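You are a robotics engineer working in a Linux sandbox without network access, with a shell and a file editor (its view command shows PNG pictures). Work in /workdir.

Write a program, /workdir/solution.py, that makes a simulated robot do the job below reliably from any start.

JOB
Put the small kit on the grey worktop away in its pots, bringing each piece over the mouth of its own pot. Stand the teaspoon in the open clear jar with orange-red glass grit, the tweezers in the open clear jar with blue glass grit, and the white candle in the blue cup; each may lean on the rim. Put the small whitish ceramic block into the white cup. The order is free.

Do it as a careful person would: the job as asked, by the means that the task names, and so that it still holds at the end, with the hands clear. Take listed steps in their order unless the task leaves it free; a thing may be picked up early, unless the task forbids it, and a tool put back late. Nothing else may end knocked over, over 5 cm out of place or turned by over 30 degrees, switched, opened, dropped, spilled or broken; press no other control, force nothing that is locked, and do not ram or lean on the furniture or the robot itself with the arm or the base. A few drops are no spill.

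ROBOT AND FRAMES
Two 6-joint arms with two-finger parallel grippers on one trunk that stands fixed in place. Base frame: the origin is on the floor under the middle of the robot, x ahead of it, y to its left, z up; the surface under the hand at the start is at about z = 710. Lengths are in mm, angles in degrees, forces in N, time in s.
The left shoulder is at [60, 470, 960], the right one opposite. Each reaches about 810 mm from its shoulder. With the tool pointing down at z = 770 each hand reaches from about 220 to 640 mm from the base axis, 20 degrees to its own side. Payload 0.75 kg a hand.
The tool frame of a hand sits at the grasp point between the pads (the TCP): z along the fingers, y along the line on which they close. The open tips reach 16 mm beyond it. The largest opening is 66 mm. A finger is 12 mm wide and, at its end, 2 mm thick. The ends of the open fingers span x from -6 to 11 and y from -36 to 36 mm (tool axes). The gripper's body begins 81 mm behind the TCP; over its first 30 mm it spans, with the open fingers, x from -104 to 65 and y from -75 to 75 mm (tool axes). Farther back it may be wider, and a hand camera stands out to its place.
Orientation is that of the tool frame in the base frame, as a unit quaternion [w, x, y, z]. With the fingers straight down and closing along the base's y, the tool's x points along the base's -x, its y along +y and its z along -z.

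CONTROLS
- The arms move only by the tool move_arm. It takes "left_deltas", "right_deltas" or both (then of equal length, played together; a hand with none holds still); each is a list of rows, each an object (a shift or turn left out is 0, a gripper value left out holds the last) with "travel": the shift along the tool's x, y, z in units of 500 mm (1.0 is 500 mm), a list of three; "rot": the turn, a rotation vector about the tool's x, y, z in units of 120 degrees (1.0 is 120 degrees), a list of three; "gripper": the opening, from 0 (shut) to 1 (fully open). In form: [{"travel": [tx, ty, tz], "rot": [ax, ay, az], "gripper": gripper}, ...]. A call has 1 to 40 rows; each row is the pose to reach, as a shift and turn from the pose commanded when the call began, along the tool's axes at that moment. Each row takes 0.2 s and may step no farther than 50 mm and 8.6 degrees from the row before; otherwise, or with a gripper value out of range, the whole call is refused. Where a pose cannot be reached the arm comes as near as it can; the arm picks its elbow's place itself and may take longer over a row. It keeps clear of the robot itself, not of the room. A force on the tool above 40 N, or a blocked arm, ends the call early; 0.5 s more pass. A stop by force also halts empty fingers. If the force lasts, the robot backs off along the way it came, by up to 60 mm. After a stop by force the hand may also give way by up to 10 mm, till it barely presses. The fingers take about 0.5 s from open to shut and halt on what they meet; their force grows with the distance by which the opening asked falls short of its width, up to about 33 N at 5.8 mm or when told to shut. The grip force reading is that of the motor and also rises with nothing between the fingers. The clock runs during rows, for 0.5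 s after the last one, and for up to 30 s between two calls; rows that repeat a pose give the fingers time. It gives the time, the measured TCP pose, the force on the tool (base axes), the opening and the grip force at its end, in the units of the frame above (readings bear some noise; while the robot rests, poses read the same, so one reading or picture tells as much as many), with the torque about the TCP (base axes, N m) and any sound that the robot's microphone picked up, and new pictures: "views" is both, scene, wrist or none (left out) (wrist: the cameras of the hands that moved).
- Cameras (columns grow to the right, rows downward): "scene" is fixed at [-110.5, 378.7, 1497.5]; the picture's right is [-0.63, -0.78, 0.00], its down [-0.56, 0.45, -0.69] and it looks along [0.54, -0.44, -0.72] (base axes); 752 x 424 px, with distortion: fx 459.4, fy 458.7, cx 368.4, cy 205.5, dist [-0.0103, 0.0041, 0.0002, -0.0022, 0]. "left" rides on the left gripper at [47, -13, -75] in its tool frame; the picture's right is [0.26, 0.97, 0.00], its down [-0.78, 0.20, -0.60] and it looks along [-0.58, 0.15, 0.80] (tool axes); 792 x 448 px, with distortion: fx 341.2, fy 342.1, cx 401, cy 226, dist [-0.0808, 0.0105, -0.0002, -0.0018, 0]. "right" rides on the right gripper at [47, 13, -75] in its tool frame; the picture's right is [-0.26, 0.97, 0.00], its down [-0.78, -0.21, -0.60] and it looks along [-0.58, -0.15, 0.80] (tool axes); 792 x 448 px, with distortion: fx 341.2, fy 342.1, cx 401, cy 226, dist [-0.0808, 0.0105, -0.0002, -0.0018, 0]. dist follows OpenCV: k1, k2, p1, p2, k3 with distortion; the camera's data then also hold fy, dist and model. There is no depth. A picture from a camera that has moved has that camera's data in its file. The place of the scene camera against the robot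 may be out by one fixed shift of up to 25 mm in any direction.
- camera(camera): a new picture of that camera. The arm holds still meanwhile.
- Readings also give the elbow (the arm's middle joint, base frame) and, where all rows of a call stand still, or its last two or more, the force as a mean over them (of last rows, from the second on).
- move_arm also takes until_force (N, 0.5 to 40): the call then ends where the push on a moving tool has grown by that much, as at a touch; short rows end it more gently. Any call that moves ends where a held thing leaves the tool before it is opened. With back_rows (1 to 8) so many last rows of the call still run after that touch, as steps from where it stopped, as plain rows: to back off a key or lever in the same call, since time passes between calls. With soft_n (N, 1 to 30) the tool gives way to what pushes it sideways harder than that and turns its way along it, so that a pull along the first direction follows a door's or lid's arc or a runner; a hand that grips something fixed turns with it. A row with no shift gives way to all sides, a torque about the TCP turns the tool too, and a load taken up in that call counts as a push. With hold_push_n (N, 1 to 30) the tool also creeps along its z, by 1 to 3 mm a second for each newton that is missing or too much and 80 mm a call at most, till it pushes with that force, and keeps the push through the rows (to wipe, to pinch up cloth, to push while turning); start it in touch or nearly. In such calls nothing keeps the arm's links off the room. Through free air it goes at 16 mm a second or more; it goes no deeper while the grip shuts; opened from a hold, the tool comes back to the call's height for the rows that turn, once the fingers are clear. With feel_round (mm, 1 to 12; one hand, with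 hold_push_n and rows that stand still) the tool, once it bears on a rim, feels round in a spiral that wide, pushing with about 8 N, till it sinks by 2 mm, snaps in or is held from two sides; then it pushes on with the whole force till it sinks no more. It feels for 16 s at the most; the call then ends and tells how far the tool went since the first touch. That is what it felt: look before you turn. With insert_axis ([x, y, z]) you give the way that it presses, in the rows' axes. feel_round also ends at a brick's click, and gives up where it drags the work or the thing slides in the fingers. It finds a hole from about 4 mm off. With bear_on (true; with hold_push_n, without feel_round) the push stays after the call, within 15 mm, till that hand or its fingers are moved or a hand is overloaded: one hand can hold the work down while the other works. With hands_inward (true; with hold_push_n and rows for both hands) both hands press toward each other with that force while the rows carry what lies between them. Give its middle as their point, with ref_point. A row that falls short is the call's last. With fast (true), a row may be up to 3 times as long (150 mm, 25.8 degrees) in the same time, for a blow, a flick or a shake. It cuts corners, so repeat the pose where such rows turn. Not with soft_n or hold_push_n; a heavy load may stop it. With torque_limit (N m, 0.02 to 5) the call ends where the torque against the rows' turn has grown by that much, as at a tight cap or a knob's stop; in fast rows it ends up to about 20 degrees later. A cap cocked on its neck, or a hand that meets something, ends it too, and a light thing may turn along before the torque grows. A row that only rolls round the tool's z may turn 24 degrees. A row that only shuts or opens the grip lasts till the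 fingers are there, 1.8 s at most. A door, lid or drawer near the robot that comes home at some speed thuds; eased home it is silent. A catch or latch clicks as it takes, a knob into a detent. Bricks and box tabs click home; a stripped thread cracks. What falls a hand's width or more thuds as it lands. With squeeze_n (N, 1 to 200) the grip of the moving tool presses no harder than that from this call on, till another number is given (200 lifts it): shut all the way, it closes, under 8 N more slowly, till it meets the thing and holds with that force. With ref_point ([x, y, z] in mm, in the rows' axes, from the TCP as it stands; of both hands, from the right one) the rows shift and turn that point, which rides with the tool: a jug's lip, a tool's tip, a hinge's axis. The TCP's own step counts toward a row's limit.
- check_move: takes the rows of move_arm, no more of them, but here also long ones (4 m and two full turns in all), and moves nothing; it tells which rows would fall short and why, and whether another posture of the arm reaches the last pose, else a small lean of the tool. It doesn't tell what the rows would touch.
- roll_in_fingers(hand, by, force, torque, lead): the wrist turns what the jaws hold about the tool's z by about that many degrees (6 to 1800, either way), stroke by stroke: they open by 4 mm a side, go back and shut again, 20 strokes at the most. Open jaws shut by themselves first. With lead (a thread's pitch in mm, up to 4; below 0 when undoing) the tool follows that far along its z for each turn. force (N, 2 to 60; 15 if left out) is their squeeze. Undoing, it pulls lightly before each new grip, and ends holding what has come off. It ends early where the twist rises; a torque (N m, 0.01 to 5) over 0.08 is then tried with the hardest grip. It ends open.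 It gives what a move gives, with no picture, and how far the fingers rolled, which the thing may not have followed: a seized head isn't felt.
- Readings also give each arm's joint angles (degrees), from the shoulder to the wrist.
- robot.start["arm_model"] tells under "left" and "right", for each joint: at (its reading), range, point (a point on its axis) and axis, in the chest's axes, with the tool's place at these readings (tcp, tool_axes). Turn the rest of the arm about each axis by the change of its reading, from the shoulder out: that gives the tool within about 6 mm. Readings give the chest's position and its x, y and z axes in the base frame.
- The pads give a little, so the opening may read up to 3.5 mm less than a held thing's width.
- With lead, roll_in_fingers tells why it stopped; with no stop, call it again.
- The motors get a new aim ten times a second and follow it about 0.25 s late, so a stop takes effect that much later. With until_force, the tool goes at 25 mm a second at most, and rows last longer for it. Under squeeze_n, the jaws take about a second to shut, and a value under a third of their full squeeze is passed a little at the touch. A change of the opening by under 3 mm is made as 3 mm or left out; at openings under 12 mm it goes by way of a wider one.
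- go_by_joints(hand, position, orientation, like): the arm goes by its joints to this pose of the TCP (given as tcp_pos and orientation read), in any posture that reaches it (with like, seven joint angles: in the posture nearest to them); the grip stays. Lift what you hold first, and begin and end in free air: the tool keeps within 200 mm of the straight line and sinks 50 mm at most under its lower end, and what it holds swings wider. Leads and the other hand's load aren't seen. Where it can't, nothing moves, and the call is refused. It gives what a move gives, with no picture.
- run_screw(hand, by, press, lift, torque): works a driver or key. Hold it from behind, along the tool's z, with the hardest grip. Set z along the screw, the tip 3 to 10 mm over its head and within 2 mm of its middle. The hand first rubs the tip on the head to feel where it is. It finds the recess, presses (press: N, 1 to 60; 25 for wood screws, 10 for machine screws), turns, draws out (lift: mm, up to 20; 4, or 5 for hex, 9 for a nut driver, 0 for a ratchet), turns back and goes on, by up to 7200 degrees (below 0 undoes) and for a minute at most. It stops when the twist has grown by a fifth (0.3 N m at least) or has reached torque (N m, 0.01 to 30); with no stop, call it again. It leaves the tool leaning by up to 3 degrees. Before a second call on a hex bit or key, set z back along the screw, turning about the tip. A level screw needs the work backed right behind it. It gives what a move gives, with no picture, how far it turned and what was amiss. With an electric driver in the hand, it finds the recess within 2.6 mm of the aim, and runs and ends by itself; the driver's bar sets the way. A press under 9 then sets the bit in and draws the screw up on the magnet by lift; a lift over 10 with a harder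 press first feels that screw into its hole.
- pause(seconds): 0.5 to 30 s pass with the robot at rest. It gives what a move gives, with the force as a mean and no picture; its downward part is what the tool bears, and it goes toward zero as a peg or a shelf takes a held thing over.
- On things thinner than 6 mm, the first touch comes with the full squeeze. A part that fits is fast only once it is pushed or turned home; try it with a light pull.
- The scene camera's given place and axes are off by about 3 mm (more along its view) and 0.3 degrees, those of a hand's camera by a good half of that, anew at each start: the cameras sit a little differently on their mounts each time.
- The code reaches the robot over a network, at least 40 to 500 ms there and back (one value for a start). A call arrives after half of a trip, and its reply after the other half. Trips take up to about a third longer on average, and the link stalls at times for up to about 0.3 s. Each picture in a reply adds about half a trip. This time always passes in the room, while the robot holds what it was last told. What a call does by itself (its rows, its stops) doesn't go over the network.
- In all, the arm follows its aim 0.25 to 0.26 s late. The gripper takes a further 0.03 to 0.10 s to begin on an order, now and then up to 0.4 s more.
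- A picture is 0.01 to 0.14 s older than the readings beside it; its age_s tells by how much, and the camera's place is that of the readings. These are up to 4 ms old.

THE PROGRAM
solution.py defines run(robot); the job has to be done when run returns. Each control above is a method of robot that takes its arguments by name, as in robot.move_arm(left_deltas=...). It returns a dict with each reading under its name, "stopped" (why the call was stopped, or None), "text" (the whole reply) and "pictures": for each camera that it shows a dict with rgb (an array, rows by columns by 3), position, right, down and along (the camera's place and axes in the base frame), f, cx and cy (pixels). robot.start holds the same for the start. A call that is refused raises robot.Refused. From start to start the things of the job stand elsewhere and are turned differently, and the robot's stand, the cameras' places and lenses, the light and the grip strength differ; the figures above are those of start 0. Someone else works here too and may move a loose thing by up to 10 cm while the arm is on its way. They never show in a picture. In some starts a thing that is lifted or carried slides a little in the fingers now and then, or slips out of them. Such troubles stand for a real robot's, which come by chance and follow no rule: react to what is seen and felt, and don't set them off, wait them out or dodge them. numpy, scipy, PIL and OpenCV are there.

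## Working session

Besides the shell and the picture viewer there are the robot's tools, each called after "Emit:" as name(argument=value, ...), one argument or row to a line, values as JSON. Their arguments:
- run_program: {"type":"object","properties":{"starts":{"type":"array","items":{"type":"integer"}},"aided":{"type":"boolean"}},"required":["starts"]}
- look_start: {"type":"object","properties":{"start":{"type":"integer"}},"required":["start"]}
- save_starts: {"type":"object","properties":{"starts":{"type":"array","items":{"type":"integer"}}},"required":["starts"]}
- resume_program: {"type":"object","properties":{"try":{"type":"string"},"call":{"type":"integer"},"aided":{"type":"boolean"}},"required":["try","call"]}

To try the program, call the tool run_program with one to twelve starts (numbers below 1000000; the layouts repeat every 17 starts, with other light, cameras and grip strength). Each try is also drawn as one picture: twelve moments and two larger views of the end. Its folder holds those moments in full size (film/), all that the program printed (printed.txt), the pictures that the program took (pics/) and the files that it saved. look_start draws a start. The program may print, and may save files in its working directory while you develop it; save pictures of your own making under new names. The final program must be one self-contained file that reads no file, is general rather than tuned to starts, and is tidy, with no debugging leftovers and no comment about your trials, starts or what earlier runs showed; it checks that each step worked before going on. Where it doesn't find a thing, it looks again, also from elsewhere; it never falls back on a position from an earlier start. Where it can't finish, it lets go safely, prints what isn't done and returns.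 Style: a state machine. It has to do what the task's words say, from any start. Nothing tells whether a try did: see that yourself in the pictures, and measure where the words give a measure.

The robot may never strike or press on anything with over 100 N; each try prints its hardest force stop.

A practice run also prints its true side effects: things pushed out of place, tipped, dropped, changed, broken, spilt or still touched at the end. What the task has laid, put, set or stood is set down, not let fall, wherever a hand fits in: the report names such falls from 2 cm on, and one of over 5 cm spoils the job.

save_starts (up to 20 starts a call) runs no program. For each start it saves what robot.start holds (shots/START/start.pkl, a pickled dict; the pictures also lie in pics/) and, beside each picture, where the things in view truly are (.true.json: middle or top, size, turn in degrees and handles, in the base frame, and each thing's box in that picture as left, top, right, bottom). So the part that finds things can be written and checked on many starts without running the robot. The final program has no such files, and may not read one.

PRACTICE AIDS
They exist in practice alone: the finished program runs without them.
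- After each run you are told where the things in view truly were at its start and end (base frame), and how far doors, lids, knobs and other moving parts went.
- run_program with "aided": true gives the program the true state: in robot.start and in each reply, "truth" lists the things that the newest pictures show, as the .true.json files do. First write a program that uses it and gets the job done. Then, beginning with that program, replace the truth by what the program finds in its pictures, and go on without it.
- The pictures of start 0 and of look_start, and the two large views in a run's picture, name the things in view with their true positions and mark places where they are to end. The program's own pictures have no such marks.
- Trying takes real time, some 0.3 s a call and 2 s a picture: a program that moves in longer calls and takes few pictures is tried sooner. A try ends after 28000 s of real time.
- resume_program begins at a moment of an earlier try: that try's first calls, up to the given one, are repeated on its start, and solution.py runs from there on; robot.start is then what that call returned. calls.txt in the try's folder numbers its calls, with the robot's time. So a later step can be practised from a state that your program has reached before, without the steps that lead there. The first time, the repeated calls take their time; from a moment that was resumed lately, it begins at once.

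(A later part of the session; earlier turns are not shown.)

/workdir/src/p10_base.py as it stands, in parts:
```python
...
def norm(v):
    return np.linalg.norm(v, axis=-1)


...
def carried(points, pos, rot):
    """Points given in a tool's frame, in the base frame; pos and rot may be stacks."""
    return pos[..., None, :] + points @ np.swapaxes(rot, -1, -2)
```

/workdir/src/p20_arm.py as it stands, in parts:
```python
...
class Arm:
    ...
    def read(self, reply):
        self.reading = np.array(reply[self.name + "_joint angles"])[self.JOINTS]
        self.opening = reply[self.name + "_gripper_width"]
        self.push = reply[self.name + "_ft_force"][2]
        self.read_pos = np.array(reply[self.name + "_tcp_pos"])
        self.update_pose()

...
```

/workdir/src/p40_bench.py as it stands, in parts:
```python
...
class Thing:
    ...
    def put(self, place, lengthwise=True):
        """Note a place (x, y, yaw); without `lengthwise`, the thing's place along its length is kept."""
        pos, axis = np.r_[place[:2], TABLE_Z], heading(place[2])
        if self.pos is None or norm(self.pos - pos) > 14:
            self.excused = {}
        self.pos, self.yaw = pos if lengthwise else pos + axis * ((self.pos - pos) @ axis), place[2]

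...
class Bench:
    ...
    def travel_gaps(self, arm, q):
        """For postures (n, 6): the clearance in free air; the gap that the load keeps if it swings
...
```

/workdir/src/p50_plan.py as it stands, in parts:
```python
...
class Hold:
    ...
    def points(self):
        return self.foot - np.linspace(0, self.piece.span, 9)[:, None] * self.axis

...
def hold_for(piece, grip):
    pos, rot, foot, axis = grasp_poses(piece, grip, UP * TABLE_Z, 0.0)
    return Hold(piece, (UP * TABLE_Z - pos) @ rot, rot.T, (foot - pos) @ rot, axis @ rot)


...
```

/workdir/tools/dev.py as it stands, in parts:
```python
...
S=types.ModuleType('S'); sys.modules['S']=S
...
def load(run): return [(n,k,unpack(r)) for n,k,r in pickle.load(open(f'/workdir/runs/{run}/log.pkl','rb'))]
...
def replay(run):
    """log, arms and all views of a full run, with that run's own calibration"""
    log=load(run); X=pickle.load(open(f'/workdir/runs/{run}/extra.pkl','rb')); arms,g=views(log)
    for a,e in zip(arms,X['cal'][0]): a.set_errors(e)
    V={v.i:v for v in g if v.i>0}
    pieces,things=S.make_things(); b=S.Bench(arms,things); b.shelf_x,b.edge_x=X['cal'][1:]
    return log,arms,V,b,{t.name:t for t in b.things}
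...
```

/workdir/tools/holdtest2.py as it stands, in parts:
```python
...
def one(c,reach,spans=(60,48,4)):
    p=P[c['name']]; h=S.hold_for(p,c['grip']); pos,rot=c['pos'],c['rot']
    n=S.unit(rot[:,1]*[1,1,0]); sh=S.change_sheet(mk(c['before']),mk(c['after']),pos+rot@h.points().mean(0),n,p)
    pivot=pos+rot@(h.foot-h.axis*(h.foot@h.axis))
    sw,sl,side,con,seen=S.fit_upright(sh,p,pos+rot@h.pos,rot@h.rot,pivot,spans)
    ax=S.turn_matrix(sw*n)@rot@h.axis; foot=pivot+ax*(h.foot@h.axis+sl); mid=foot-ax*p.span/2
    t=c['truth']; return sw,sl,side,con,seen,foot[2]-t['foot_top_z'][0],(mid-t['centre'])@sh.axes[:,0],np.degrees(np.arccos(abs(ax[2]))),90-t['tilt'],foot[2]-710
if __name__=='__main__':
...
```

```bash
cd /workdir; export OMP_NUM_THREADS=1; cat > /tmp/j.py <<'E'
import sys,pickle; sys.path.insert(0,'/workdir/tools')
import numpy as np
run=sys.argv[1]
log=pickle.load(open(f'/workdir/runs/{run}/log.pkl','rb'))
last={}
for i,(n,k,r) in enumerate(log):
    for t in r.get('truth') or []:
        if 'jar' in t['name'] or 'cup' in t['name']:
            c=np.array(t.get('centre',t.get('top'))); key=(t['name'],round(c[0]/40) if 0 else 0)
            if not(200<c[0]<660 and c[2]<800): continue
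            if t['name']=='mixing cup': key=(t['name'],c[1]>100)
            if key in last and np.linalg.norm(last[key][0]-c)>0.4: print(i,'(last seen',last[key][1],')',t['name'],last[key][0],c,t.get('yaw'),t.get('tilt'))
            last[key]=(c,i)
E
for r in 013_start14 013_start0 013_start1 013_start2 013_start3 013_start6 012_start4 012_start5 012_start9; do echo $r; python3 /tmp/j.py $r; done; sed -n 1,60p runs/013_start14/notes.txt | cut -c1-170
```

```text
013_start14
0 (last seen 0 ) frit jar [426. 109. 767.] [490. -80. 767.] -149.0 0
1 (last seen 0 ) frit jar [490. -80. 767.] [426. 109. 767.] 36.0 0
7 (last seen 7 ) frit jar [426. 109. 767.] [490. -80. 767.] -149.0 0
8 (last seen 7 ) frit jar [490. -80. 767.] [426. 109. 767.] 36.0 0
8 (last seen 8 ) frit jar [426. 109. 767.] [490. -80. 767.] -149.0 0
9 (last seen 8 ) frit jar [490. -80. 767.] [426. 109. 767.] 36.0 0
15 (last seen 15 ) frit jar [426. 109. 767.] [490. -80. 767.] -149.0 0
16 (last seen 15 ) frit jar [490. -80. 767.] [426. 109. 767.] 36.0 0
16 (last seen 16 ) frit jar [426. 109. 767.] [490. -80. 767.] -149.0 0
17 (last seen 16 ) frit jar [490. -80. 767.] [426. 109. 767.] 36.0 0
17 (last seen 17 ) frit jar [426. 109. 767.] [490. -80. 767.] -149.0 0
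18 (last seen 17 ) frit jar [490. -80. 767.] [426. 109. 767.] 36.0 0
23 (last seen 23 ) frit jar [426. 109. 767.] [490. -80. 767.] -149.0 0
24 (last seen 23 ) frit jar [490. -80. 767.] [426. 109. 767.] 36.0 0
26 (last seen 26 ) frit jar [426. 109. 767.] [490. -80. 767.] -149.0 0
27 (last seen 26 ) frit jar [490. -80. 767.] [426. 109. 767.] 36.0 0
27 (last seen 27 ) frit jar [426. 109. 767.] [490. -80. 767.] -149.0 0
28 (last seen 27 ) frit jar [490. -80. 767.] [426. 109. 767.] 36.0 0
28 (last seen 28 ) frit jar [426. 109. 767.] [490. -80. 767.] -149.0 0
29 (last seen 28 ) frit jar [490. -80. 767.] [426. 109. 767.] 36.0 0
29 (last seen 29 ) frit jar [426. 109. 767.] [490. -80. 767.] -149.0 0
30 (last seen 29 ) frit jar [490. -80. 767.] [426. 109. 767.] 36.0 0
30 (last seen 30 ) frit jar [426. 109. 767.] [490. -80. 767.] -149.0 0
31 (last seen 30 ) frit jar [490. -80. 767.] [426. 109. 767.] 36.0 0
37 (last seen 34 ) frit jar [426. 109. 767.] [490. -80. 767.] -149.0 0
40 (last seen 39 ) frit jar [490. -80. 767.] [426. 109. 767.] 36.0 0
40 (last seen 40 ) frit jar [426. 109. 767.] [490. -80. 767.] -149.0 0
41 (last seen 40 ) frit jar [490. -80. 767.] [426. 109. 767.] 36.0 0
41 (last seen 41 ) frit jar [426. 109. 767.] [490. -80. 767.] -149.0 0
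48 (last seen 48 ) frit jar [490. -80. 767.] [426. 109. 767.] 36.0 0
49 (last seen 48 ) frit jar [426. 109. 767.] [490. -80. 767.] -149.0 0
49 (last seen 49 ) frit jar [490. -80. 767.] [426. 109. 767.] 36.0 0
50 (last seen 49 ) frit jar [426. 109. 767.] [490. -80. 767.] -149.0 0
50 (last seen 50 ) frit jar [490. -80. 767.] [426. 109. 767.] 36.0 0
51 (last seen 50 ) frit jar [426. 109. 767.] [490. -80. 767.] -149.0 0
52 (last seen 52 ) frit jar [490. -80. 767.] [426. 109. 767.] 36.0 0
53 (last seen 52 ) frit jar [426. 109. 767.] [490. -80. 767.] -149.0 0
53 (last seen 53 ) frit jar [490. -80. 767.] [426. 109. 767.] 36.0 0
54 (last seen 53 ) frit jar [426. 109. 767.] [490. -80. 767.] -149.0 0
54 (last seen 54 ) frit jar [490. -80. 767.] [426. 109. 767.] 36.0 0
55 (last seen 54 ) frit jar [426. 109. 767.] [490. -80. 767.] -149.0 0
55 (last seen 55 ) frit jar [490. -80. 767.] [426. 109. 767.] 36.0 0
56 (last seen 55 ) frit jar [426. 109. 767.] [490. -80. 767.] -149.0 0
56 (last seen 56 ) frit jar [490. -80. 767.] [426. 109. 767.] 36.0 0
57 (last seen 56 ) frit jar [426. 109. 767.] [490. -80. 767.] -149.0 0
61 (last seen 61 ) frit jar [490. -80. 767.] [426. 109. 767.] 36.0 0
62 (last seen 61 ) frit jar [426. 109. 767.] [490. -80. 767.] -149.0 0
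62 (last seen 62 ) frit jar [490. -80. 767.] [426. 109. 767.] 36.0 0
63 (last seen 62 ) frit jar [426. 109. 767.] [490. -80. 767.] -149.0 0
63 (last seen 63 ) frit jar [490. -80. 767.] [426. 109. 767.] 36.0 0
64 (last seen 63 ) frit jar [426. 109. 767.] [490. -80. 767.] -149.0 0
77 (last seen 67 ) frit jar [490. -80. 767.] [426. 109. 767.] 36.0 0
92 (last seen 86 ) frit jar [426. 109. 767.] [490. -80. 767.] -149.0 0
97 (last seen 97 ) frit jar [490. -80. 767.] [426. 109. 767.] 36.0 0
101 (last seen 101 ) frit jar [426. 109. 767.] [490. -80. 767.] -149.0 0
102 (last seen 101 ) frit jar [490. -80. 767.] [426. 109. 767.] 36.0 0
102 (last seen 102 ) frit jar [426. 109. 767.] [490. -80. 767.] -149.0 0
103 (last seen 102 ) frit jar [490. -80. 767.] [426. 109. 767.] 36.0 0
103 (last seen 103 ) frit jar [426. 109. 767.] [490. -80. 767.] -149.0 0
104 (last seen 103 ) frit jar [490. -80. 767.] [426. 109. 767.] 36.0 0
104 (last seen 104 ) frit jar [426. 109. 767.] [490. -80. 767.] -149.0 0
105 (last seen 104 ) frit jar [490. -80. 767.] [426. 109. 767.] 36.0 0
105 (last seen 105 ) frit jar [426. 109. 767.] [490. -80. 767.] -149.0 0
106 (last seen 105 ) frit jar [490. -80. 767.] [426. 109. 767.] 36.0 0
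106 (last seen 106 ) frit jar [426. 109. 767.] [490. -80. 767.] -149.0 0
107 (last seen 106 ) frit jar [490. -80. 767.] [426. 109. 767.] 36.0 0
107 (last seen 107 ) frit jar [426. 109. 767.] [490. -80. 767.] -149.0 0
108 (last seen 107 ) frit jar [490. -80. 767.] [426. 109. 767.] 36.0 0
108 (last seen 108 ) frit jar [426. 109. 767.] [490. -80. 767.] -149.0 0
109 (last seen 108 ) frit jar [490. -80. 767.] [426. 109. 767.] 36.0 0
109 (last seen 109 ) frit jar [426. 109. 767.] [490. -80. 767.] -149.0 0
110 (last seen 109 ) frit jar [490. -80. 767.] [426. 109. 767.] 36.0 0
110 (last seen 110 ) frit jar [426. 109. 767.] [490. -80. 767.] -149.0 0
111 (last seen 110 ) frit jar [490. -80. 767.] [426. 109. 767.] 36.0 0
111 (last seen 111 ) frit jar [426. 109. 767.] [490. -80. 767.] -149.0 0
112 (last seen 111 ) frit jar [490. -80. 767.] [426. 109. 767.] 36.0 0
112 (last seen 112 ) frit jar [426. 109. 767.] [490. -80. 767.] -149.0 0
113 (last seen 112 ) frit jar [490. -80. 767.] [426. 109. 767.] 36.0 0
113 (last seen 113 ) frit jar [426. 109. 767.] [490. -80. 767.] -149.0 0
114 (last seen 113 ) frit jar [490. -80. 767.] [426. 109. 767.] 36.0 0
114 (last seen 114 ) frit jar [426. 109. 767.] [490. -80. 767.] -149.0 0
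115 (last seen 114 ) frit jar [490. -80. 767.] [426. 109. 767.] 36.0 0
115 (last seen 115 ) frit jar [426. 109. 767.] [490. -80. 767.] -149.0 0
116 (last seen 115 ) frit jar [490. -80. 767.] [426. 109. 767.] 36.0 0
116 (last seen 116 ) frit jar [426. 109. 767.] [490. -80. 767.] -149.0 0
117 (last seen 116 ) frit jar [490. -80. 767.] [424. 106. 767.] 39.0 0
117 (last seen 117 ) frit jar [424. 106. 767.] [490. -80. 767.] -149.0 0
118 (last seen 117 ) frit jar [490. -80. 767.] [424. 106. 767.] 39.0 0
118 (last seen 118 ) frit jar [424. 106. 767.] [490. -80. 767.] -149.0 0
119 (last seen 118 ) frit jar [490. -80. 767.] [424. 106. 767.] 39.0 0
119 (last seen 119 ) frit jar [424. 106. 767.] [490. -80. 767.] -149.0 0
120 (last seen 119 ) frit jar [490. -80. 767.] [424. 106. 767.] 39.0 0
120 (last seen 120 ) frit jar [424. 106. 767.] [490. -80. 767.] -149.0 0
121 (last seen 120 ) frit jar [490. -80. 767.] [424. 106. 767.] 39.0 0
121 (last seen 121 ) frit jar [424. 106. 767.] [490. -80. 767.] -149.0 0
122 (last seen 121 ) frit jar [490. -80. 767.] [424. 106. 767.] 39.0 0
122 (last seen 122 ) frit jar [424. 106. 767.] [490. -80. 767.] -149.0 0
123 (last seen 122 ) frit jar [490. -80. 767.] [424. 106. 767.] 39.0 0
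123 (last seen 123 ) frit jar [424. 106. 767.] [490. -80. 767.] -149.0 0
124 (last seen 123 ) frit jar [490. -80. 767.] [424. 106. 767.] 39.0 0
124 (last seen 124 ) frit jar [424. 106. 767.] [490. -80. 767.] -149.0 0
125 (last seen 124 ) frit jar [490. -80. 767.] [424. 106. 767.] 39.0 0
125 (last seen 125 ) frit jar [424. 106. 767.] [490. -80. 767.] -149.0 0
126 (last seen 125 ) frit jar [490. -80. 767.] [424. 106. 767.] 39.0 0
126 (last seen 126 ) frit jar [424. 106. 767.] [490. -80. 767.] -149.0 0
127 (last seen 126 ) frit jar [490. -80. 767.] [424. 106. 767.] 39.0 0
127 (last seen 127 ) frit jar [424. 106. 767.] [490. -80. 767.] -149.0 0
128 (last seen 127 ) frit jar [490. -80. 767.] [424. 106. 767.] 39.0 0
128 (last seen 128 ) frit jar [424. 106. 767.] [490. -80. 767.] -149.0 0
129 (last seen 128 ) frit jar [490. -80. 767.] [424. 106. 767.] 39.0 0
129 (last seen 129 ) frit jar [424. 106. 767.] [490. -80. 767.] -149.0 0
130 (last seen 129 ) frit jar [490. -80. 767.] [424. 106. 767.] 39.0 0
130 (last seen 130 ) frit jar [424. 106. 767.] [490. -80. 767.] -149.0 0
131 (last seen 130 ) frit jar [490. -80. 767.] [424. 106. 767.] 39.0 0
131 (last seen 131 ) frit jar [424. 106. 767.] [490. -80. 767.] -149.0 0
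132 (last seen 131 ) frit jar [490. -80. 767.] [424. 106. 767.] 39.0 0
132 (last seen 132 ) frit jar [424. 106. 767.] [490. -80. 767.] -149.0 0
133 (last seen 132 ) frit jar [490. -80. 767.] [424. 106. 767.] 39.0 0
133 (last seen 133 ) frit jar [424. 106. 767.] [490. -80. 767.] -149.0 0
134 (last seen 133 ) frit jar [490. -80. 767.] [424. 106. 767.] 39.0 0
134 (last seen 134 ) frit jar [424. 106. 767.] [490. -80. 767.] -149.0 0
135 (last seen 134 ) frit jar [490. -80. 767.] [424. 106. 767.] 39.0 0
135 (last seen 135 ) frit jar [424. 106. 767.] [490. -80. 767.] -149.0 0
136 (last seen 135 ) frit jar [490. -80. 767.] [424. 106. 767.] 39.0 0
136 (last seen 136 ) frit jar [424. 106. 767.] [490. -80. 767.] -149.0 0
137 (last seen 136 ) frit jar [490. -80. 767.] [424. 106. 767.] 39.0 0
137 (last seen 137 ) frit jar [424. 106. 767.] [490. -80. 767.] -149.0 0
138 (last seen 137 ) frit jar [490. -80. 767.] [424. 106. 767.] 39.0 0
138 (last seen 138 ) frit jar [424. 106. 767.] [490. -80. 767.] -149.0 0
139 (last seen 138 ) frit jar [490. -80. 767.] [424. 106. 767.] 39.0 0
139 (last seen 139 ) frit jar [424. 106. 767.] [490. -80. 767.] -149.0 0
140 (last seen 139 ) frit jar [490. -80. 767.] [424. 106. 767.] 39.0 0
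140 (last seen 140 ) frit jar [424. 106. 767.] [490. -80. 767.] -149.0 0
141 (last seen 140 ) frit jar [490. -80. 767.] [424. 106. 767.] 39.0 0
141 (last seen 141 ) frit jar [424. 106. 767.] [490. -80. 767.] -149.0 0
142 (last seen 141 ) frit jar [490. -80. 767.] [424. 106. 767.] 39.0 0
142 (last seen 142 ) frit jar [424. 106. 767.] [490. -80. 767.] -149.0 0
143 (last seen 142 ) frit jar [490. -80. 767.] [424. 106. 767.] 39.0 0
143 (last seen 143 ) frit jar [424. 106. 767.] [490. -80. 767.] -149.0 0
144 (last seen 143 ) frit jar [490. -80. 767.] [424. 106. 767.] 39.0 0
144 (last seen 144 ) frit jar [424. 106. 767.] [490. -80. 767.] -149.0 0
145 (last seen 144 ) frit jar [490. -80. 767.] [424. 106. 767.] 39.0 0
145 (last seen 145 ) frit jar [424. 106. 767.] [490. -80. 767.] -149.0 0
146 (last seen 96 ) jar use blue [426. 109. 714.] [424. 106. 714.] 39.0 None
146 (last seen 145 ) frit jar [490. -80. 767.] [424. 106. 767.] 39.0 0
146 (last seen 146 ) frit jar [424. 106. 767.] [490. -80. 767.] -149.0 0
147 (last seen 146 ) frit jar [490. -80. 767.] [424. 106. 767.] 39.0 0
147 (last seen 147 ) frit jar [424. 106. 767.] [490. -80. 767.] -149.0 0
148 (last seen 147 ) frit jar [490. -80. 767.] [424. 106. 767.] 39.0 0
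151 (last seen 151 ) frit jar [424. 106. 767.] [490. -80. 767.] -149.0 0
152 (last seen 151 ) frit jar [490. -80. 767.] [424. 106. 767.] 39.0 0
152 (last seen 152 ) frit jar [424. 106. 767.] [490. -80. 767.] -149.0 0
153 (last seen 152 ) frit jar [490. -80. 767.] [424. 106. 767.] 39.0 0
153 (last seen 153 ) frit jar [424. 106. 767.] [490. -80. 767.] -149.0 0
154 (last seen 153 ) frit jar [490. -80. 767.] [424. 106. 767.] 39.0 0
154 (last seen 154 ) frit jar [424. 106. 767.] [490. -80. 767.] -149.0 0
155 (last seen 154 ) frit jar [490. -80. 767.] [424. 106. 767.] 39.0 0
155 (last seen 155 ) frit jar [424. 106. 767.] [490. -80. 767.] -149.0 0
156 (last seen 155 ) frit jar [490. -80. 767.] [424. 106. 767.] 39.0 0
156 (last seen 156 ) frit jar [424. 106. 767.] [490. -80. 767.] -149.0 0
157 (last seen 156 ) frit jar [490. -80. 767.] [424. 106. 767.] 39.0 0
157 (last seen 157 ) frit jar [424. 106. 767.] [490. -80. 767.] -149.0 0
158 (last seen 157 ) frit jar [490. -80. 767.] [424. 106. 767.] 39.0 0
158 (last seen 158 ) frit jar [424. 106. 767.] [490. -80. 767.] -149.0 0
159 (last seen 158 ) frit jar [490. -80. 767.] [424. 106. 767.] 39.0 0
159 (last seen 159 ) frit jar [424. 106. 767.] [490. -80. 767.] -149.0 0
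160 (last seen 159 ) frit jar [490. -80. 767.] [424. 106. 767.] 39.0 0
160 (last seen 160 ) frit jar [424. 106. 767.] [490. -80. 767.] -149.0 0
161 (last seen 160 ) frit jar [490. -80. 767.] [424. 106. 767.] 39.0 0
161 (last seen 161 ) frit jar [424. 106. 767.] [490. -80. 767.] -149.0 0
162 (last seen 161 ) frit jar [490. -80. 767.] [424. 106. 767.] 39.0 0
162 (last seen 162 ) frit jar [424. 106. 767.] [490. -80. 767.] -149.0 0
163 (last seen 162 ) frit jar [490. -80. 767.] [424. 106. 767.] 39.0 0
163 (last seen 163 ) frit jar [424. 106. 767.] [490. -80. 767.] -149.0 0
164 (last seen 163 ) frit jar [490. -80. 767.] [424. 106. 767.] 39.0 0
164 (last seen 164 ) frit jar [424. 106. 767.] [490. -80. 767.] -149.0 0
165 (last seen 164 ) frit jar [490. -80. 767.] [424. 106. 767.] 39.0 0
165 (last seen 165 ) frit jar [424. 106. 767.] [490. -80. 767.] -149.0 0
166 (last seen 165 ) frit jar [490. -80. 767.] [424. 106. 767.] 39.0 0
166 (last seen 166 ) frit jar [424. 106. 767.] [490. -80. 767.] -149.0 0
167 (last seen 166 ) frit jar [490. -80. 767.] [424. 106. 767.] 39.0 0
167 (last seen 167 ) frit jar [424. 106. 767.] [490. -80. 767.] -149.0 0
168 (last seen 167 ) frit jar [490. -80. 767.] [424. 106. 767.] 39.0 0
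168 (last seen 168 ) frit jar [424. 106. 767.] [490. -80. 767.] -149.0 0
169 (last seen 168 ) frit jar [490. -80. 767.] [424. 106. 767.] 39.0 0
169 (last seen 169 ) frit jar [424. 106. 767.] [490. -80. 767.] -149.0 0
170 (last seen 169 ) frit jar [490. -80. 767.] [424. 106. 767.] 39.0 0
170 (last seen 170 ) frit jar [424. 106. 767.] [490. -80. 767.] -149.0 0
171 (last seen 170 ) frit jar [490. -80. 767.] [424. 106. 767.] 39.0 0
171 (last seen 171 ) frit jar [424. 106. 767.] [490. -80. 767.] -149.0 0
172 (last seen 171 ) frit jar [490. -80. 767.] [424. 106. 767.] 39.0 0
172 (last seen 172 ) frit jar [424. 106. 767.] [490. -80. 767.] -149.0 0
173 (last seen 172 ) frit jar [490. -80. 767.] [424. 106. 767.] 39.0 0
173 (last seen 173 ) frit jar [424. 106. 767.] [490. -80. 767.] -149.0 0
176 (last seen 176 ) frit jar [490. -80. 767.] [424. 106. 767.] 39.0 0
177 (last seen 176 ) frit jar [424. 106. 767.] [490. -80. 767.] -149.0 0
177 (last seen 177 ) frit jar [490. -80. 767.] [424. 106. 767.] 39.0 0
178 (last seen 177 ) frit jar [424. 106. 767.] [490. -80. 767.] -149.0 0
182 (last seen 182 ) frit jar [490. -80. 767.] [424. 106. 767.] 39.0 0
183 (last seen 182 ) frit jar [424. 106. 767.] [490. -80. 767.] -149.0 0
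183 (last seen 183 ) frit jar [490. -80. 767.] [424. 106. 767.] 39.0 0
184 (last seen 183 ) frit jar [424. 106. 767.] [490. -80. 767.] -149.0 0
184 (last seen 184 ) frit jar [490. -80. 767.] [424. 106. 767.] 39.0 0
185 (last seen 184 ) frit jar [424. 106. 767.] [490. -80. 767.] -149.0 0
185 (last seen 185 ) frit jar [490. -80. 767.] [424. 106. 767.] 39.0 0
186 (last seen 185 ) frit jar [424. 106. 767.] [490. -80. 767.] -149.0 0
186 (last seen 186 ) frit jar [490. -80. 767.] [424. 106. 767.] 39.0 0
187 (last seen 186 ) frit jar [424. 106. 767.] [490. -80. 767.] -149.0 0
187 (last seen 187 ) frit jar [490. -80. 767.] [424. 106. 767.] 39.0 0
188 (last seen 187 ) frit jar [424. 106. 767.] [490. -80. 767.] -149.0 0
< truncated lines 212-3551 >
... 121. 767.] -2.0 0
439 (last seen 439 ) frit jar [412. 121. 767.] [448. -32. 767.] -114.0 0
440 (last seen 439 ) frit jar [448. -32. 767.] [412. 121. 767.] -2.0 0
440 (last seen 440 ) frit jar [412. 121. 767.] [448. -32. 767.] -114.0 0
441 (last seen 441 ) frit jar [448. -32. 767.] [412. 121. 767.] -2.0 0
442 (last seen 441 ) frit jar [412. 121. 767.] [448. -32. 767.] -114.0 0
442 (last seen 442 ) frit jar [448. -32. 767.] [412. 121. 767.] -2.0 0
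443 (last seen 442 ) frit jar [412. 121. 767.] [448. -32. 767.] -114.0 0
443 (last seen 443 ) frit jar [448. -32. 767.] [412. 121. 767.] -2.0 0
444 (last seen 443 ) frit jar [412. 121. 767.] [448. -32. 767.] -114.0 0
444 (last seen 444 ) frit jar [448. -32. 767.] [412. 121. 767.] -2.0 0
445 (last seen 444 ) frit jar [412. 121. 767.] [448. -32. 767.] -114.0 0
445 (last seen 445 ) frit jar [448. -32. 767.] [412. 121. 767.] -2.0 0
446 (last seen 445 ) frit jar [412. 121. 767.] [448. -32. 767.] -114.0 0
446 (last seen 446 ) frit jar [448. -32. 767.] [412. 121. 767.] -2.0 0
447 (last seen 446 ) frit jar [412. 121. 767.] [448. -32. 767.] -114.0 0
447 (last seen 447 ) frit jar [448. -32. 767.] [412. 121. 767.] -2.0 0
448 (last seen 447 ) frit jar [412. 121. 767.] [448. -32. 767.] -114.0 0
448 (last seen 448 ) frit jar [448. -32. 767.] [412. 121. 767.] -2.0 0
449 (last seen 448 ) frit jar [412. 121. 767.] [448. -32. 767.] -114.0 0
449 (last seen 449 ) frit jar [448. -32. 767.] [412. 121. 767.] -2.0 0
450 (last seen 449 ) frit jar [412. 121. 767.] [448. -32. 767.] -114.0 0
450 (last seen 450 ) frit jar [448. -32. 767.] [412. 121. 767.] -2.0 0
451 (last seen 450 ) frit jar [412. 121. 767.] [448. -32. 767.] -114.0 0
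451 (last seen 451 ) frit jar [448. -32. 767.] [412. 121. 767.] -2.0 0
452 (last seen 451 ) frit jar [412. 121. 767.] [448. -32. 767.] -114.0 0
452 (last seen 452 ) frit jar [448. -32. 767.] [412. 121. 767.] -2.0 0
453 (last seen 452 ) frit jar [412. 121. 767.] [448. -32. 767.] -114.0 0
453 (last seen 453 ) frit jar [448. -32. 767.] [412. 121. 767.] -2.0 0
454 (last seen 453 ) frit jar [412. 121. 767.] [448. -32. 767.] -114.0 0
454 (last seen 454 ) frit jar [448. -32. 767.] [412. 121. 767.] -2.0 0
455 (last seen 454 ) frit jar [412. 121. 767.] [448. -32. 767.] -114.0 0
455 (last seen 455 ) frit jar [448. -32. 767.] [412. 121. 767.] -2.0 0
456 (last seen 455 ) frit jar [412. 121. 767.] [448. -32. 767.] -114.0 0
461 (last seen 461 ) frit jar [448. -32. 767.] [412. 121. 767.] -2.0 0
462 (last seen 461 ) frit jar [412. 121. 767.] [448. -32. 767.] -114.0 0
462 (last seen 462 ) frit jar [448. -32. 767.] [412. 121. 767.] -2.0 0
463 (last seen 462 ) frit jar [412. 121. 767.] [448. -32. 767.] -114.0 0
463 (last seen 463 ) frit jar [448. -32. 767.] [412. 121. 767.] -2.0 0
464 (last seen 463 ) frit jar [412. 121. 767.] [448. -32. 767.] -114.0 0
464 (last seen 464 ) frit jar [448. -32. 767.] [412. 121. 767.] -2.0 0
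465 (last seen 464 ) frit jar [412. 121. 767.] [448. -32. 767.] -114.0 0
465 (last seen 465 ) frit jar [448. -32. 767.] [412. 121. 767.] -2.0 0
466 (last seen 465 ) frit jar [412. 121. 767.] [448. -32. 767.] -114.0 0
466 (last seen 466 ) frit jar [448. -32. 767.] [412. 121. 767.] -2.0 0
467 (last seen 466 ) frit jar [412. 121. 767.] [448. -32. 767.] -114.0 0
467 (last seen 467 ) frit jar [448. -32. 767.] [412. 121. 767.] -2.0 0
468 (last seen 467 ) frit jar [412. 121. 767.] [448. -32. 767.] -114.0 0
468 (last seen 468 ) frit jar [448. -32. 767.] [412. 121. 767.] -2.0 0
469 (last seen 468 ) frit jar [412. 121. 767.] [448. -32. 767.] -114.0 0
469 (last seen 469 ) frit jar [448. -32. 767.] [412. 121. 767.] -2.0 0
470 (last seen 469 ) frit jar [412. 121. 767.] [448. -32. 767.] -114.0 0
470 (last seen 470 ) frit jar [448. -32. 767.] [412. 121. 767.] -2.0 0
471 (last seen 470 ) frit jar [412. 121. 767.] [448. -32. 767.] -114.0 0
471 (last seen 471 ) frit jar [448. -32. 767.] [412. 121. 767.] -2.0 0
472 (last seen 471 ) frit jar [412. 121. 767.] [448. -32. 767.] -114.0 0
472 (last seen 472 ) frit jar [448. -32. 767.] [412. 121. 767.] -2.0 0
473 (last seen 472 ) frit jar [412. 121. 767.] [448. -32. 767.] -114.0 0
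473 (last seen 473 ) frit jar [448. -32. 767.] [412. 121. 767.] -2.0 0
474 (last seen 473 ) frit jar [412. 121. 767.] [448. -32. 767.] -114.0 0
474 (last seen 474 ) frit jar [448. -32. 767.] [412. 121. 767.] -2.0 0
475 (last seen 474 ) frit jar [412. 121. 767.] [448. -32. 767.] -114.0 0
475 (last seen 475 ) frit jar [448. -32. 767.] [412. 121. 767.] -2.0 0
476 (last seen 475 ) frit jar [412. 121. 767.] [448. -32. 767.] -114.0 0
476 (last seen 476 ) frit jar [448. -32. 767.] [412. 121. 767.] -2.0 0
477 (last seen 476 ) frit jar [412. 121. 767.] [448. -32. 767.] -114.0 0
496 (last seen 495 ) frit jar [448. -32. 767.] [412. 121. 767.] -2.0 0
496 (last seen 496 ) frit jar [412. 121. 767.] [448. -32. 767.] -114.0 0
497 (last seen 496 ) frit jar [448. -32. 767.] [412. 121. 767.] -2.0 0
497 (last seen 497 ) frit jar [412. 121. 767.] [448. -32. 767.] -114.0 0
498 (last seen 497 ) frit jar [448. -32. 767.] [412. 121. 767.] -2.0 0
498 (last seen 498 ) frit jar [412. 121. 767.] [448. -32. 767.] -114.0 0
499 (last seen 499 ) frit jar [448. -32. 767.] [412. 121. 767.] -2.0 0
500 (last seen 499 ) frit jar [412. 121. 767.] [448. -32. 767.] -114.0 0
500 (last seen 500 ) frit jar [448. -32. 767.] [412. 121. 767.] -2.0 0
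501 (last seen 500 ) frit jar [412. 121. 767.] [448. -32. 767.] -114.0 0
501 (last seen 501 ) frit jar [448. -32. 767.] [412. 121. 767.] -2.0 0
502 (last seen 501 ) frit jar [412. 121. 767.] [448. -32. 767.] -114.0 0
502 (last seen 502 ) frit jar [448. -32. 767.] [412. 121. 767.] -2.0 0
503 (last seen 502 ) frit jar [412. 121. 767.] [448. -32. 767.] -114.0 0
503 (last seen 503 ) frit jar [448. -32. 767.] [412. 121. 767.] -2.0 0
504 (last seen 503 ) frit jar [412. 121. 767.] [448. -32. 767.] -114.0 0
504 (last seen 504 ) frit jar [448. -32. 767.] [412. 121. 767.] -2.0 0
505 (last seen 504 ) frit jar [412. 121. 767.] [448. -32. 767.] -114.0 0
505 (last seen 505 ) frit jar [448. -32. 767.] [412. 121. 767.] -2.0 0
506 (last seen 505 ) frit jar [412. 121. 767.] [448. -32. 767.] -114.0 0
506 (last seen 506 ) frit jar [448. -32. 767.] [412. 121. 767.] -2.0 0
507 (last seen 506 ) frit jar [412. 121. 767.] [448. -32. 767.] -114.0 0
507 (last seen 507 ) frit jar [448. -32. 767.] [412. 121. 767.] -2.0 0
508 (last seen 507 ) frit jar [412. 121. 767.] [448. -32. 767.] -114.0 0
508 (last seen 508 ) frit jar [448. -32. 767.] [412. 121. 767.] -2.0 0
509 (last seen 508 ) frit jar [412. 121. 767.] [448. -32. 767.] -114.0 0
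509 (last seen 509 ) frit jar [448. -32. 767.] [412. 121. 767.] -2.0 0
510 (last seen 509 ) frit jar [412. 121. 767.] [448. -32. 767.] -114.0 0
510 (last seen 510 ) frit jar [448. -32. 767.] [412. 121. 767.] -2.0 0
511 (last seen 510 ) frit jar [412. 121. 767.] [448. -32. 767.] -114.0 0
511 (last seen 511 ) frit jar [448. -32. 767.] [412. 121. 767.] -2.0 0
512 (last seen 511 ) mixing cup [ 384. -189.  738.] [ 384. -188.  738.] -49.0 0
512 (last seen 511 ) frit jar [412. 121. 767.] [448. -32. 767.] -114.0 0
512 (last seen 512 ) frit jar [448. -32. 767.] [412. 121. 767.] -2.0 0
513 (last seen 512 ) frit jar [412. 121. 767.] [448. -32. 767.] -114.0 0
513 (last seen 513 ) frit jar [448. -32. 767.] [412. 121. 767.] -2.0 0
514 (last seen 513 ) frit jar [412. 121. 767.] [448. -32. 767.] -114.0 0
514 (last seen 514 ) frit jar [448. -32. 767.] [412. 121. 767.] -2.0 0
515 (last seen 514 ) frit jar [412. 121. 767.] [448. -32. 767.] -114.0 0
515 (last seen 515 ) frit jar [448. -32. 767.] [412. 121. 767.] -2.0 0
516 (last seen 515 ) frit jar [412. 121. 767.] [448. -32. 767.] -114.0 0
516 (last seen 516 ) frit jar [448. -32. 767.] [412. 121. 767.] -2.0 0
517 (last seen 517 ) frit jar [412. 121. 767.] [448. -32. 767.] -114.0 0
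518 (last seen 517 ) frit jar [448. -32. 767.] [412. 121. 767.] -2.0 0
518 (last seen 518 ) frit jar [412. 121. 767.] [448. -32. 767.] -114.0 0
519 (last seen 518 ) frit jar [448. -32. 767.] [412. 121. 767.] -2.0 0
519 (last seen 519 ) frit jar [412. 121. 767.] [448. -32. 767.] -114.0 0
530 (last seen 519 ) frit jar [448. -32. 767.] [412. 121. 767.] -2.0 0
533 (last seen 533 ) frit jar [412. 121. 767.] [448. -32. 767.] -114.0 0
534 (last seen 533 ) frit jar [448. -32. 767.] [412. 121. 767.] -2.0 0
534 (last seen 534 ) frit jar [412. 121. 767.] [448. -32. 767.] -114.0 0
552 (last seen 549 ) frit jar [448. -32. 767.] [412. 121. 767.] -2.0 0
553 (last seen 553 ) frit jar [412. 121. 767.] [448. -32. 767.] -114.0 0
554 (last seen 553 ) frit jar [448. -32. 767.] [412. 121. 767.] -2.0 0
554 (last seen 554 ) frit jar [412. 121. 767.] [448. -32. 767.] -114.0 0
555 (last seen 554 ) frit jar [448. -32. 767.] [412. 121. 767.] -2.0 0
572 (last seen 572 ) frit jar [412. 121. 767.] [448. -32. 767.] -114.0 0
573 (last seen 572 ) frit jar [448. -32. 767.] [412. 121. 767.] -2.0 0
573 (last seen 573 ) frit jar [412. 121. 767.] [448. -32. 767.] -114.0 0
591 (last seen 588 ) frit jar [448. -32. 767.] [412. 121. 767.] -2.0 0
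592 (last seen 592 ) frit jar [412. 121. 767.] [448. -32. 767.] -114.0 0
593 (last seen 592 ) frit jar [448. -32. 767.] [412. 121. 767.] -2.0 0
593 (last seen 593 ) frit jar [412. 121. 767.] [448. -32. 767.] -114.0 0
594 (last seen 593 ) frit jar [448. -32. 767.] [412. 121. 767.] -2.0 0
595 (last seen 595 ) frit jar [412. 121. 767.] [448. -32. 767.] -114.0 0
596 (last seen 595 ) frit jar [448. -32. 767.] [412. 121. 767.] -2.0 0
596 (last seen 596 ) frit jar [412. 121. 767.] [448. -32. 767.] -114.0 0
597 (last seen 596 ) frit jar [448. -32. 767.] [412. 121. 767.] -2.0 0
597 (last seen 597 ) frit jar [412. 121. 767.] [448. -32. 767.] -114.0 0
598 (last seen 597 ) frit jar [448. -32. 767.] [412. 121. 767.] -2.0 0
598 (last seen 598 ) frit jar [412. 121. 767.] [448. -32. 767.] -114.0 0
599 (last seen 598 ) frit jar [448. -32. 767.] [412. 121. 767.] -2.0 0
599 (last seen 599 ) frit jar [412. 121. 767.] [448. -32. 767.] -114.0 0
600 (last seen 599 ) frit jar [448. -32. 767.] [412. 121. 767.] -2.0 0
600 (last seen 600 ) frit jar [412. 121. 767.] [448. -32. 767.] -114.0 0
601 (last seen 600 ) frit jar [448. -32. 767.] [412. 121. 767.] -2.0 0
601 (last seen 601 ) frit jar [412. 121. 767.] [448. -32. 767.] -114.0 0
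602 (last seen 601 ) frit jar [448. -32. 767.] [412. 121. 767.] -2.0 0
602 (last seen 602 ) frit jar [412. 121. 767.] [448. -32. 767.] -114.0 0
603 (last seen 602 ) frit jar [448. -32. 767.] [412. 121. 767.] -2.0 0
603 (last seen 603 ) frit jar [412. 121. 767.] [448. -32. 767.] -114.0 0
604 (last seen 603 ) frit jar [448. -32. 767.] [412. 121. 767.] -2.0 0
604 (last seen 604 ) frit jar [412. 121. 767.] [448. -32. 767.] -114.0 0
605 (last seen 604 ) frit jar [448. -32. 767.] [412. 121. 767.] -2.0 0
605 (last seen 605 ) frit jar [412. 121. 767.] [448. -32. 767.] -114.0 0
606 (last seen 605 ) frit jar [448. -32. 767.] [412. 121. 767.] -2.0 0
606 (last seen 606 ) frit jar [412. 121. 767.] [448. -32. 767.] -114.0 0
607 (last seen 606 ) frit jar [448. -32. 767.] [412. 121. 767.] -2.0 0
607 (last seen 607 ) frit jar [412. 121. 767.] [448. -32. 767.] -114.0 0
608 (last seen 607 ) frit jar [448. -32. 767.] [412. 121. 767.] -2.0 0
608 (last seen 608 ) frit jar [412. 121. 767.] [448. -32. 767.] -114.0 0
609 (last seen 608 ) frit jar [448. -32. 767.] [412. 121. 767.] -2.0 0
651 (last seen 650 ) frit jar [412. 121. 767.] [448. -32. 767.] -114.0 0
662 (last seen 651 ) frit jar [448. -32. 767.] [412. 121. 767.] -2.0 0
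665 (last seen 665 ) frit jar [412. 121. 767.] [448. -32. 767.] -114.0 0
666 (last seen 665 ) frit jar [448. -32. 767.] [412. 121. 767.] -2.0 0
666 (last seen 666 ) frit jar [412. 121. 767.] [448. -32. 767.] -114.0 0
[0] STATE SURVEY 
[98] find jar with orange-red grit 0 [496.4 -75.8   0. ] [-3.8  6.2  6.7]
[98] find jar with blue grit 0 [429.4 112.6   0. ] [-2.4  7.9  7.3]
[98] find blue cup 0 [484.5 275.1   0. ] [-2.1  8.8  6.8]
[98] find white cup 0 [ 465.2 -231.3    0. ] [-1.9  8.4  6.6]
[98] find candle 0 [305.  332.9 360.4] [0.4 9.3 4.9]
[98] find block 0 [ 348.3 -294.2   55.1] [1.9 9.3 5. ]
[98] find teaspoon 0 [ 367.9 -114.3  465.8] [-0.1  8.5  5.8]
[98] find tweezers 0 [523.9 195.6 355.1] [0.4 8.3 4.5]
[98] STATE CHOOSE 
[98] plan tweezers left [ 0.  42.  24.   0.   0.  22.   4.6] 9.81 True
[98] STATE APPROACH tweezers
[103] at 90.00 [-0.3  0.2  0.1] TRUE [520.0, 191.0, 711.0] yaw -5.0 tilt 0 z [710.0, 712.0]
[103] recheck tweezers 90.00 [-0.6  2.6  1.5] 0.76 0.59 -0.13 
[105] at 32 [ 0.2  2.  -0.8] TRUE [520.0, 191.0, 711.0] yaw -5.0 tilt 0 z [710.0, 712.0]
[105] recheck tweezers 32 [-1.8 -0.7  0.3] 0.76 0.98 -0.24 
[107] at 5 [ 0.9 -0.5  1. ] TRUE [520.0, 191.0, 711.0] yaw -5.0 tilt 0 z [710.0, 712.0]
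[107] recheck tweezers 5 [-1.  -1.7 -1.9] 0.78 0.84 -0.12 
[107] STATE GRASP tweezers
[108] touch 1.00 [ 1.5 -1.6  0.3] [-3.8  3.8  5.5]
[109] touch 2.70 [ 1.3 -1.5 -0.5] [-14.1  10.3   7.8]
[110] touch 4.40 [ 1.5 -1.8 -0.6] [-17.8  10.8  10.3]
[112] shut 7.80 [ 2.2 -1.4 -0.2] [-8.8  6.1  6. ]
[114] STATE LAY tweezers
[114] route 3 (22, 10, 50)
[120] touch -7.00 [0.6 0.  6.8] [-6.2  8.1  8. ]
[121] touch -5.30 [ 1.1 -0.7  5. ] [-7.1  8.5  7.6]
[122] touch -3.60 [ 1.2 -0.8  3.7] [-6.6  7.7  7.6]
[123] touch -1.90 [ 1.2 -1.   1.3] [-6.2  8.1  7.6]
[124] touch -0.20 [ 1.7 -1.7  1.2] [-7.7  7.8 10.3]
[128] STATE CHOOSE tweezers
[128] plan tweezers left [  0. 150.  15.   0.   0.  33.   4.] 18.91 False
[128] STATE APPROACH tweezers
[132] at 90.00 [-1.3  0.5 -1.2] TRUE [313.0, 180.0, 711.0] yaw -90.0 tilt 0 z [710.0, 712.0]
[132] recheck tweezers 90.00 [2.3 5.6 0.9] 0.89 0.54 -0.24 
[134] at 32 [-1.7  1.2 -2.2] TRUE [313.0, 180.0, 711.0] yaw -90.0 tilt 0 z [710.0, 712.0]
[134] recheck tweezers 32 [0.2 2.5 0.2] 0.90 0.47 -0.27 
[136] at 5 [ 1.5 -0.3 -0.4] TRUE [313.0, 180.0, 711.0] yaw -90.0 tilt 0 z [710.0, 712.0]
[136] recheck tweezers 5 [-0.4  2.5 -0.2] 0.84 0.44 -0.22 
[136] STATE GRASP tweezers
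[137] touch 1.00 [1.3 0.1 0.6] [-9.2 10.3 18.9]
[139] STOPPED move_arm stopped in row 1 (left hand): the force on the tool passed its limit at 45 N (the readings are from after the stop); the commanded pose is now the 
[140] shut 15.80 [-0.6 -0.8  0.4] [-0.7  0.4  3. ]
[142] STATE WATCH tweezers
[142] placing 22.99 [ 39.8   4.3 126.8 -21.7 -27.6  16.7]
[146] recheck jar with blue grit ('watch', 0) [-2.8 -1.   0. ] 0.77 1.00 0.05 
[146] STATE CARRY tweezers
[146] route 2 (22, 10, 50)
[146] REFUSED go_by_joints it found no way there; nothing moved
[148] REFUSED go_by_joints it found no way there; nothing moved
[152] unmoved 3016 0.98
[152] upright [2.2 7.1 4.2] 0.58 0.83
[152] hold 15.80 [ -0.5   1.2 141.6] TRUE [424.0, 109.0, 933.0] yaw 75.0 tilt 90 z [853.0, 1012.0]
[152] STATE LOWER tweezers
[154] unmoved 3016 0.98
[156] unmoved 3016 0.98
[157] touch -15.12 [-0.5  0.5 12.6] [ 3.5 -2.5  6.1]
[158] touch -13.42 [-1.1  0.4 10.8] [ 4.4 -1.5  5.9]
[159] touch -11.72 [-1.1  0.4  9.5] [ 3.5 -2.   6. ]
[160] touch -10.02 [-1.2  0.3  8.3] [ 4.2 -1.1  6.6]
```

```bash
cd /workdir && export OMP_NUM_THREADS=1; cat > /tmp/k.py <<'E'
import sys; sys.path.insert(0,'/workdir/tools')
from dev import *
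log,arms,V,b,T=replay('013_start14')
a=arms[0]
for n,p in (('jar with blue grit',[429.4,112.6,0]),('jar with orange-red grit',[496.4,-75.8,0]),('blue cup',[484.5,275.1,0]),('candle',[305,332.9,0])): T[n].put(np.array(p))
arms[1].read(log[113][2])
h=S.hold_for(T['tweezers'],np.array([0,42,24,0,0,22,0.]))
prev=None
for i in range(112,121):
    a.read(log[i][2]); a.hold=h
    tw=[t for t in log[i][2].get('truth') or [] if t['name']=='tweezers']
    print(i,log[i][0],a.q,a.pos,b.travel_gaps(a,a.q[None])[0],'load',S.carried(h.points()[[0,4,8]],a.pos,a.rot).round().tolist(),[(t['centre'],t['yaw'],t['tilt'],t['foot_top_z']) for t in tw])
    if prev is not None and log[i][0]=='go_by_joints':
        q=np.linspace(prev,a.q,8); print('    ',b.travel_gaps(a,q)[:,0], b.travel_gaps(a,q)[:,1])
    prev=a.q
E
python3 /tmp/k.py | cut -c1-260 | head -30
```

```text
112 move_arm [  33.1   50.3   81.4  -23.3   28.5 -133.1] [554.4 191.7 727. ] [-23.5 -93.2 295.4] load [[605.0, 187.0, 713.0], [525.0, 194.0, 712.0], [446.0, 201.0, 712.0]] [([521.0, 191.0, 711.0], -6.0, 0, [710.0, 712.0])]
113 move_arm [  33.3   39.3   82.3  -18.1   38.4 -139.6] [551.6 192.5 817.1] [ -4.5  -2.6 292.8] load [[602.0, 188.0, 803.0], [523.0, 195.0, 802.0], [443.0, 202.0, 802.0]] [([518.0, 192.0, 802.0], -6.0, 0, [800.0, 803.0])]
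114 move_arm [  33.2   37.2   81.8  -17.2   40.8 -141. ] [551.4 192.8 837.6] [ -4.9  17.8 293.2] load [[602.0, 188.0, 823.0], [522.0, 196.0, 823.0], [443.0, 203.0, 823.0]] [([517.0, 192.0, 822.0], -7.0, 1, [821.0, 824.0])]
115 go_by_joints [ 34.5  32.5  89.5  -5.3  37.8 -88.2] [506.9 174.9 837.2] [ 13.4  17.7 258.9] load [[541.0, 202.0, 808.0], [488.0, 148.0, 834.0], [436.0, 94.0, 859.0]] [([483.0, 143.0, 833.0], 44.0, 28, [804.0, 862.0])]
     [-4.9  1.7  8.9  0.2  2.   6.3  8.6 13.4] [17.8 17.5 17.3 17.2 17.2 17.3 17.4 17.7]
116 go_by_joints [ 35.7  27.6  97.5   6.5  34.3 -35.3] [464.5 162.  841.7] [ 16.5  18.4 247.1] load [[459.0, 188.0, 797.0], [477.0, 133.0, 851.0], [495.0, 78.0, 906.0]] [([472.0, 127.0, 851.0], 106.0, 44, [795.0, 908.0])]
     [13.4 16.1 18.9 21.6 21.5 22.1 19.  16.5] [17.7 18.1 18.6 19.2 19.8 20.5 21.2 18.4]
117 go_by_joints [ 41.1  22.3 109.9  23.9  34.5  34.5] [363.9 143.  828.9] [  6.5   8.9 166.3] load [[326.0, 123.0, 798.0], [396.0, 149.0, 827.0], [466.0, 174.0, 855.0]] [([395.0, 146.0, 826.0], -161.0, 30, [793.0, 860.0])]
     [16.5  6.6 -2.1 -5.5 -5.6 -6.1 -1.2  6.5] [18.4  7.9  0.4 -2.2  0.7  8.1 10.2  8.9]
118 go_by_joints [ 43.8  19.1 119.9  37.1  29.2 102.4] [312.7 144.9 817.1] [67.3 -2.4 83.4] load [[312.0, 95.0, 802.0], [313.0, 174.0, 803.0], [314.0, 254.0, 803.0]] [([310.0, 178.0, 799.0], -91.0, 1, [796.0, 802.0])]
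     [ 6.5 15.3 27.8 40.  51.5 60.  67.3 67.3] [ 8.9  7.2  5.5  3.9  2.3  0.7 -0.8 -2.4]
119 move_arm [ 43.5  31.7 120.   58.3  20.2  79.3] [314.7 145.9 739.7] [-10.1 -79.8  85.3] load [[315.0, 96.0, 725.0], [315.0, 175.0, 725.0], [315.0, 255.0, 725.0]] [([312.0, 182.0, 721.0], -91.0, 2, [717.0, 725.0])]
120 move_arm [ 43.5  32.8 119.8  60.2  19.7  77.4] [315.  145.8 734. ] [-16.5 -86.2  85.4] load [[315.0, 95.0, 719.0], [315.0, 175.0, 719.0], [315.0, 254.0, 719.0]] [([312.0, 182.0, 715.0], -90.0, 2, [711.0, 719.0])]
```

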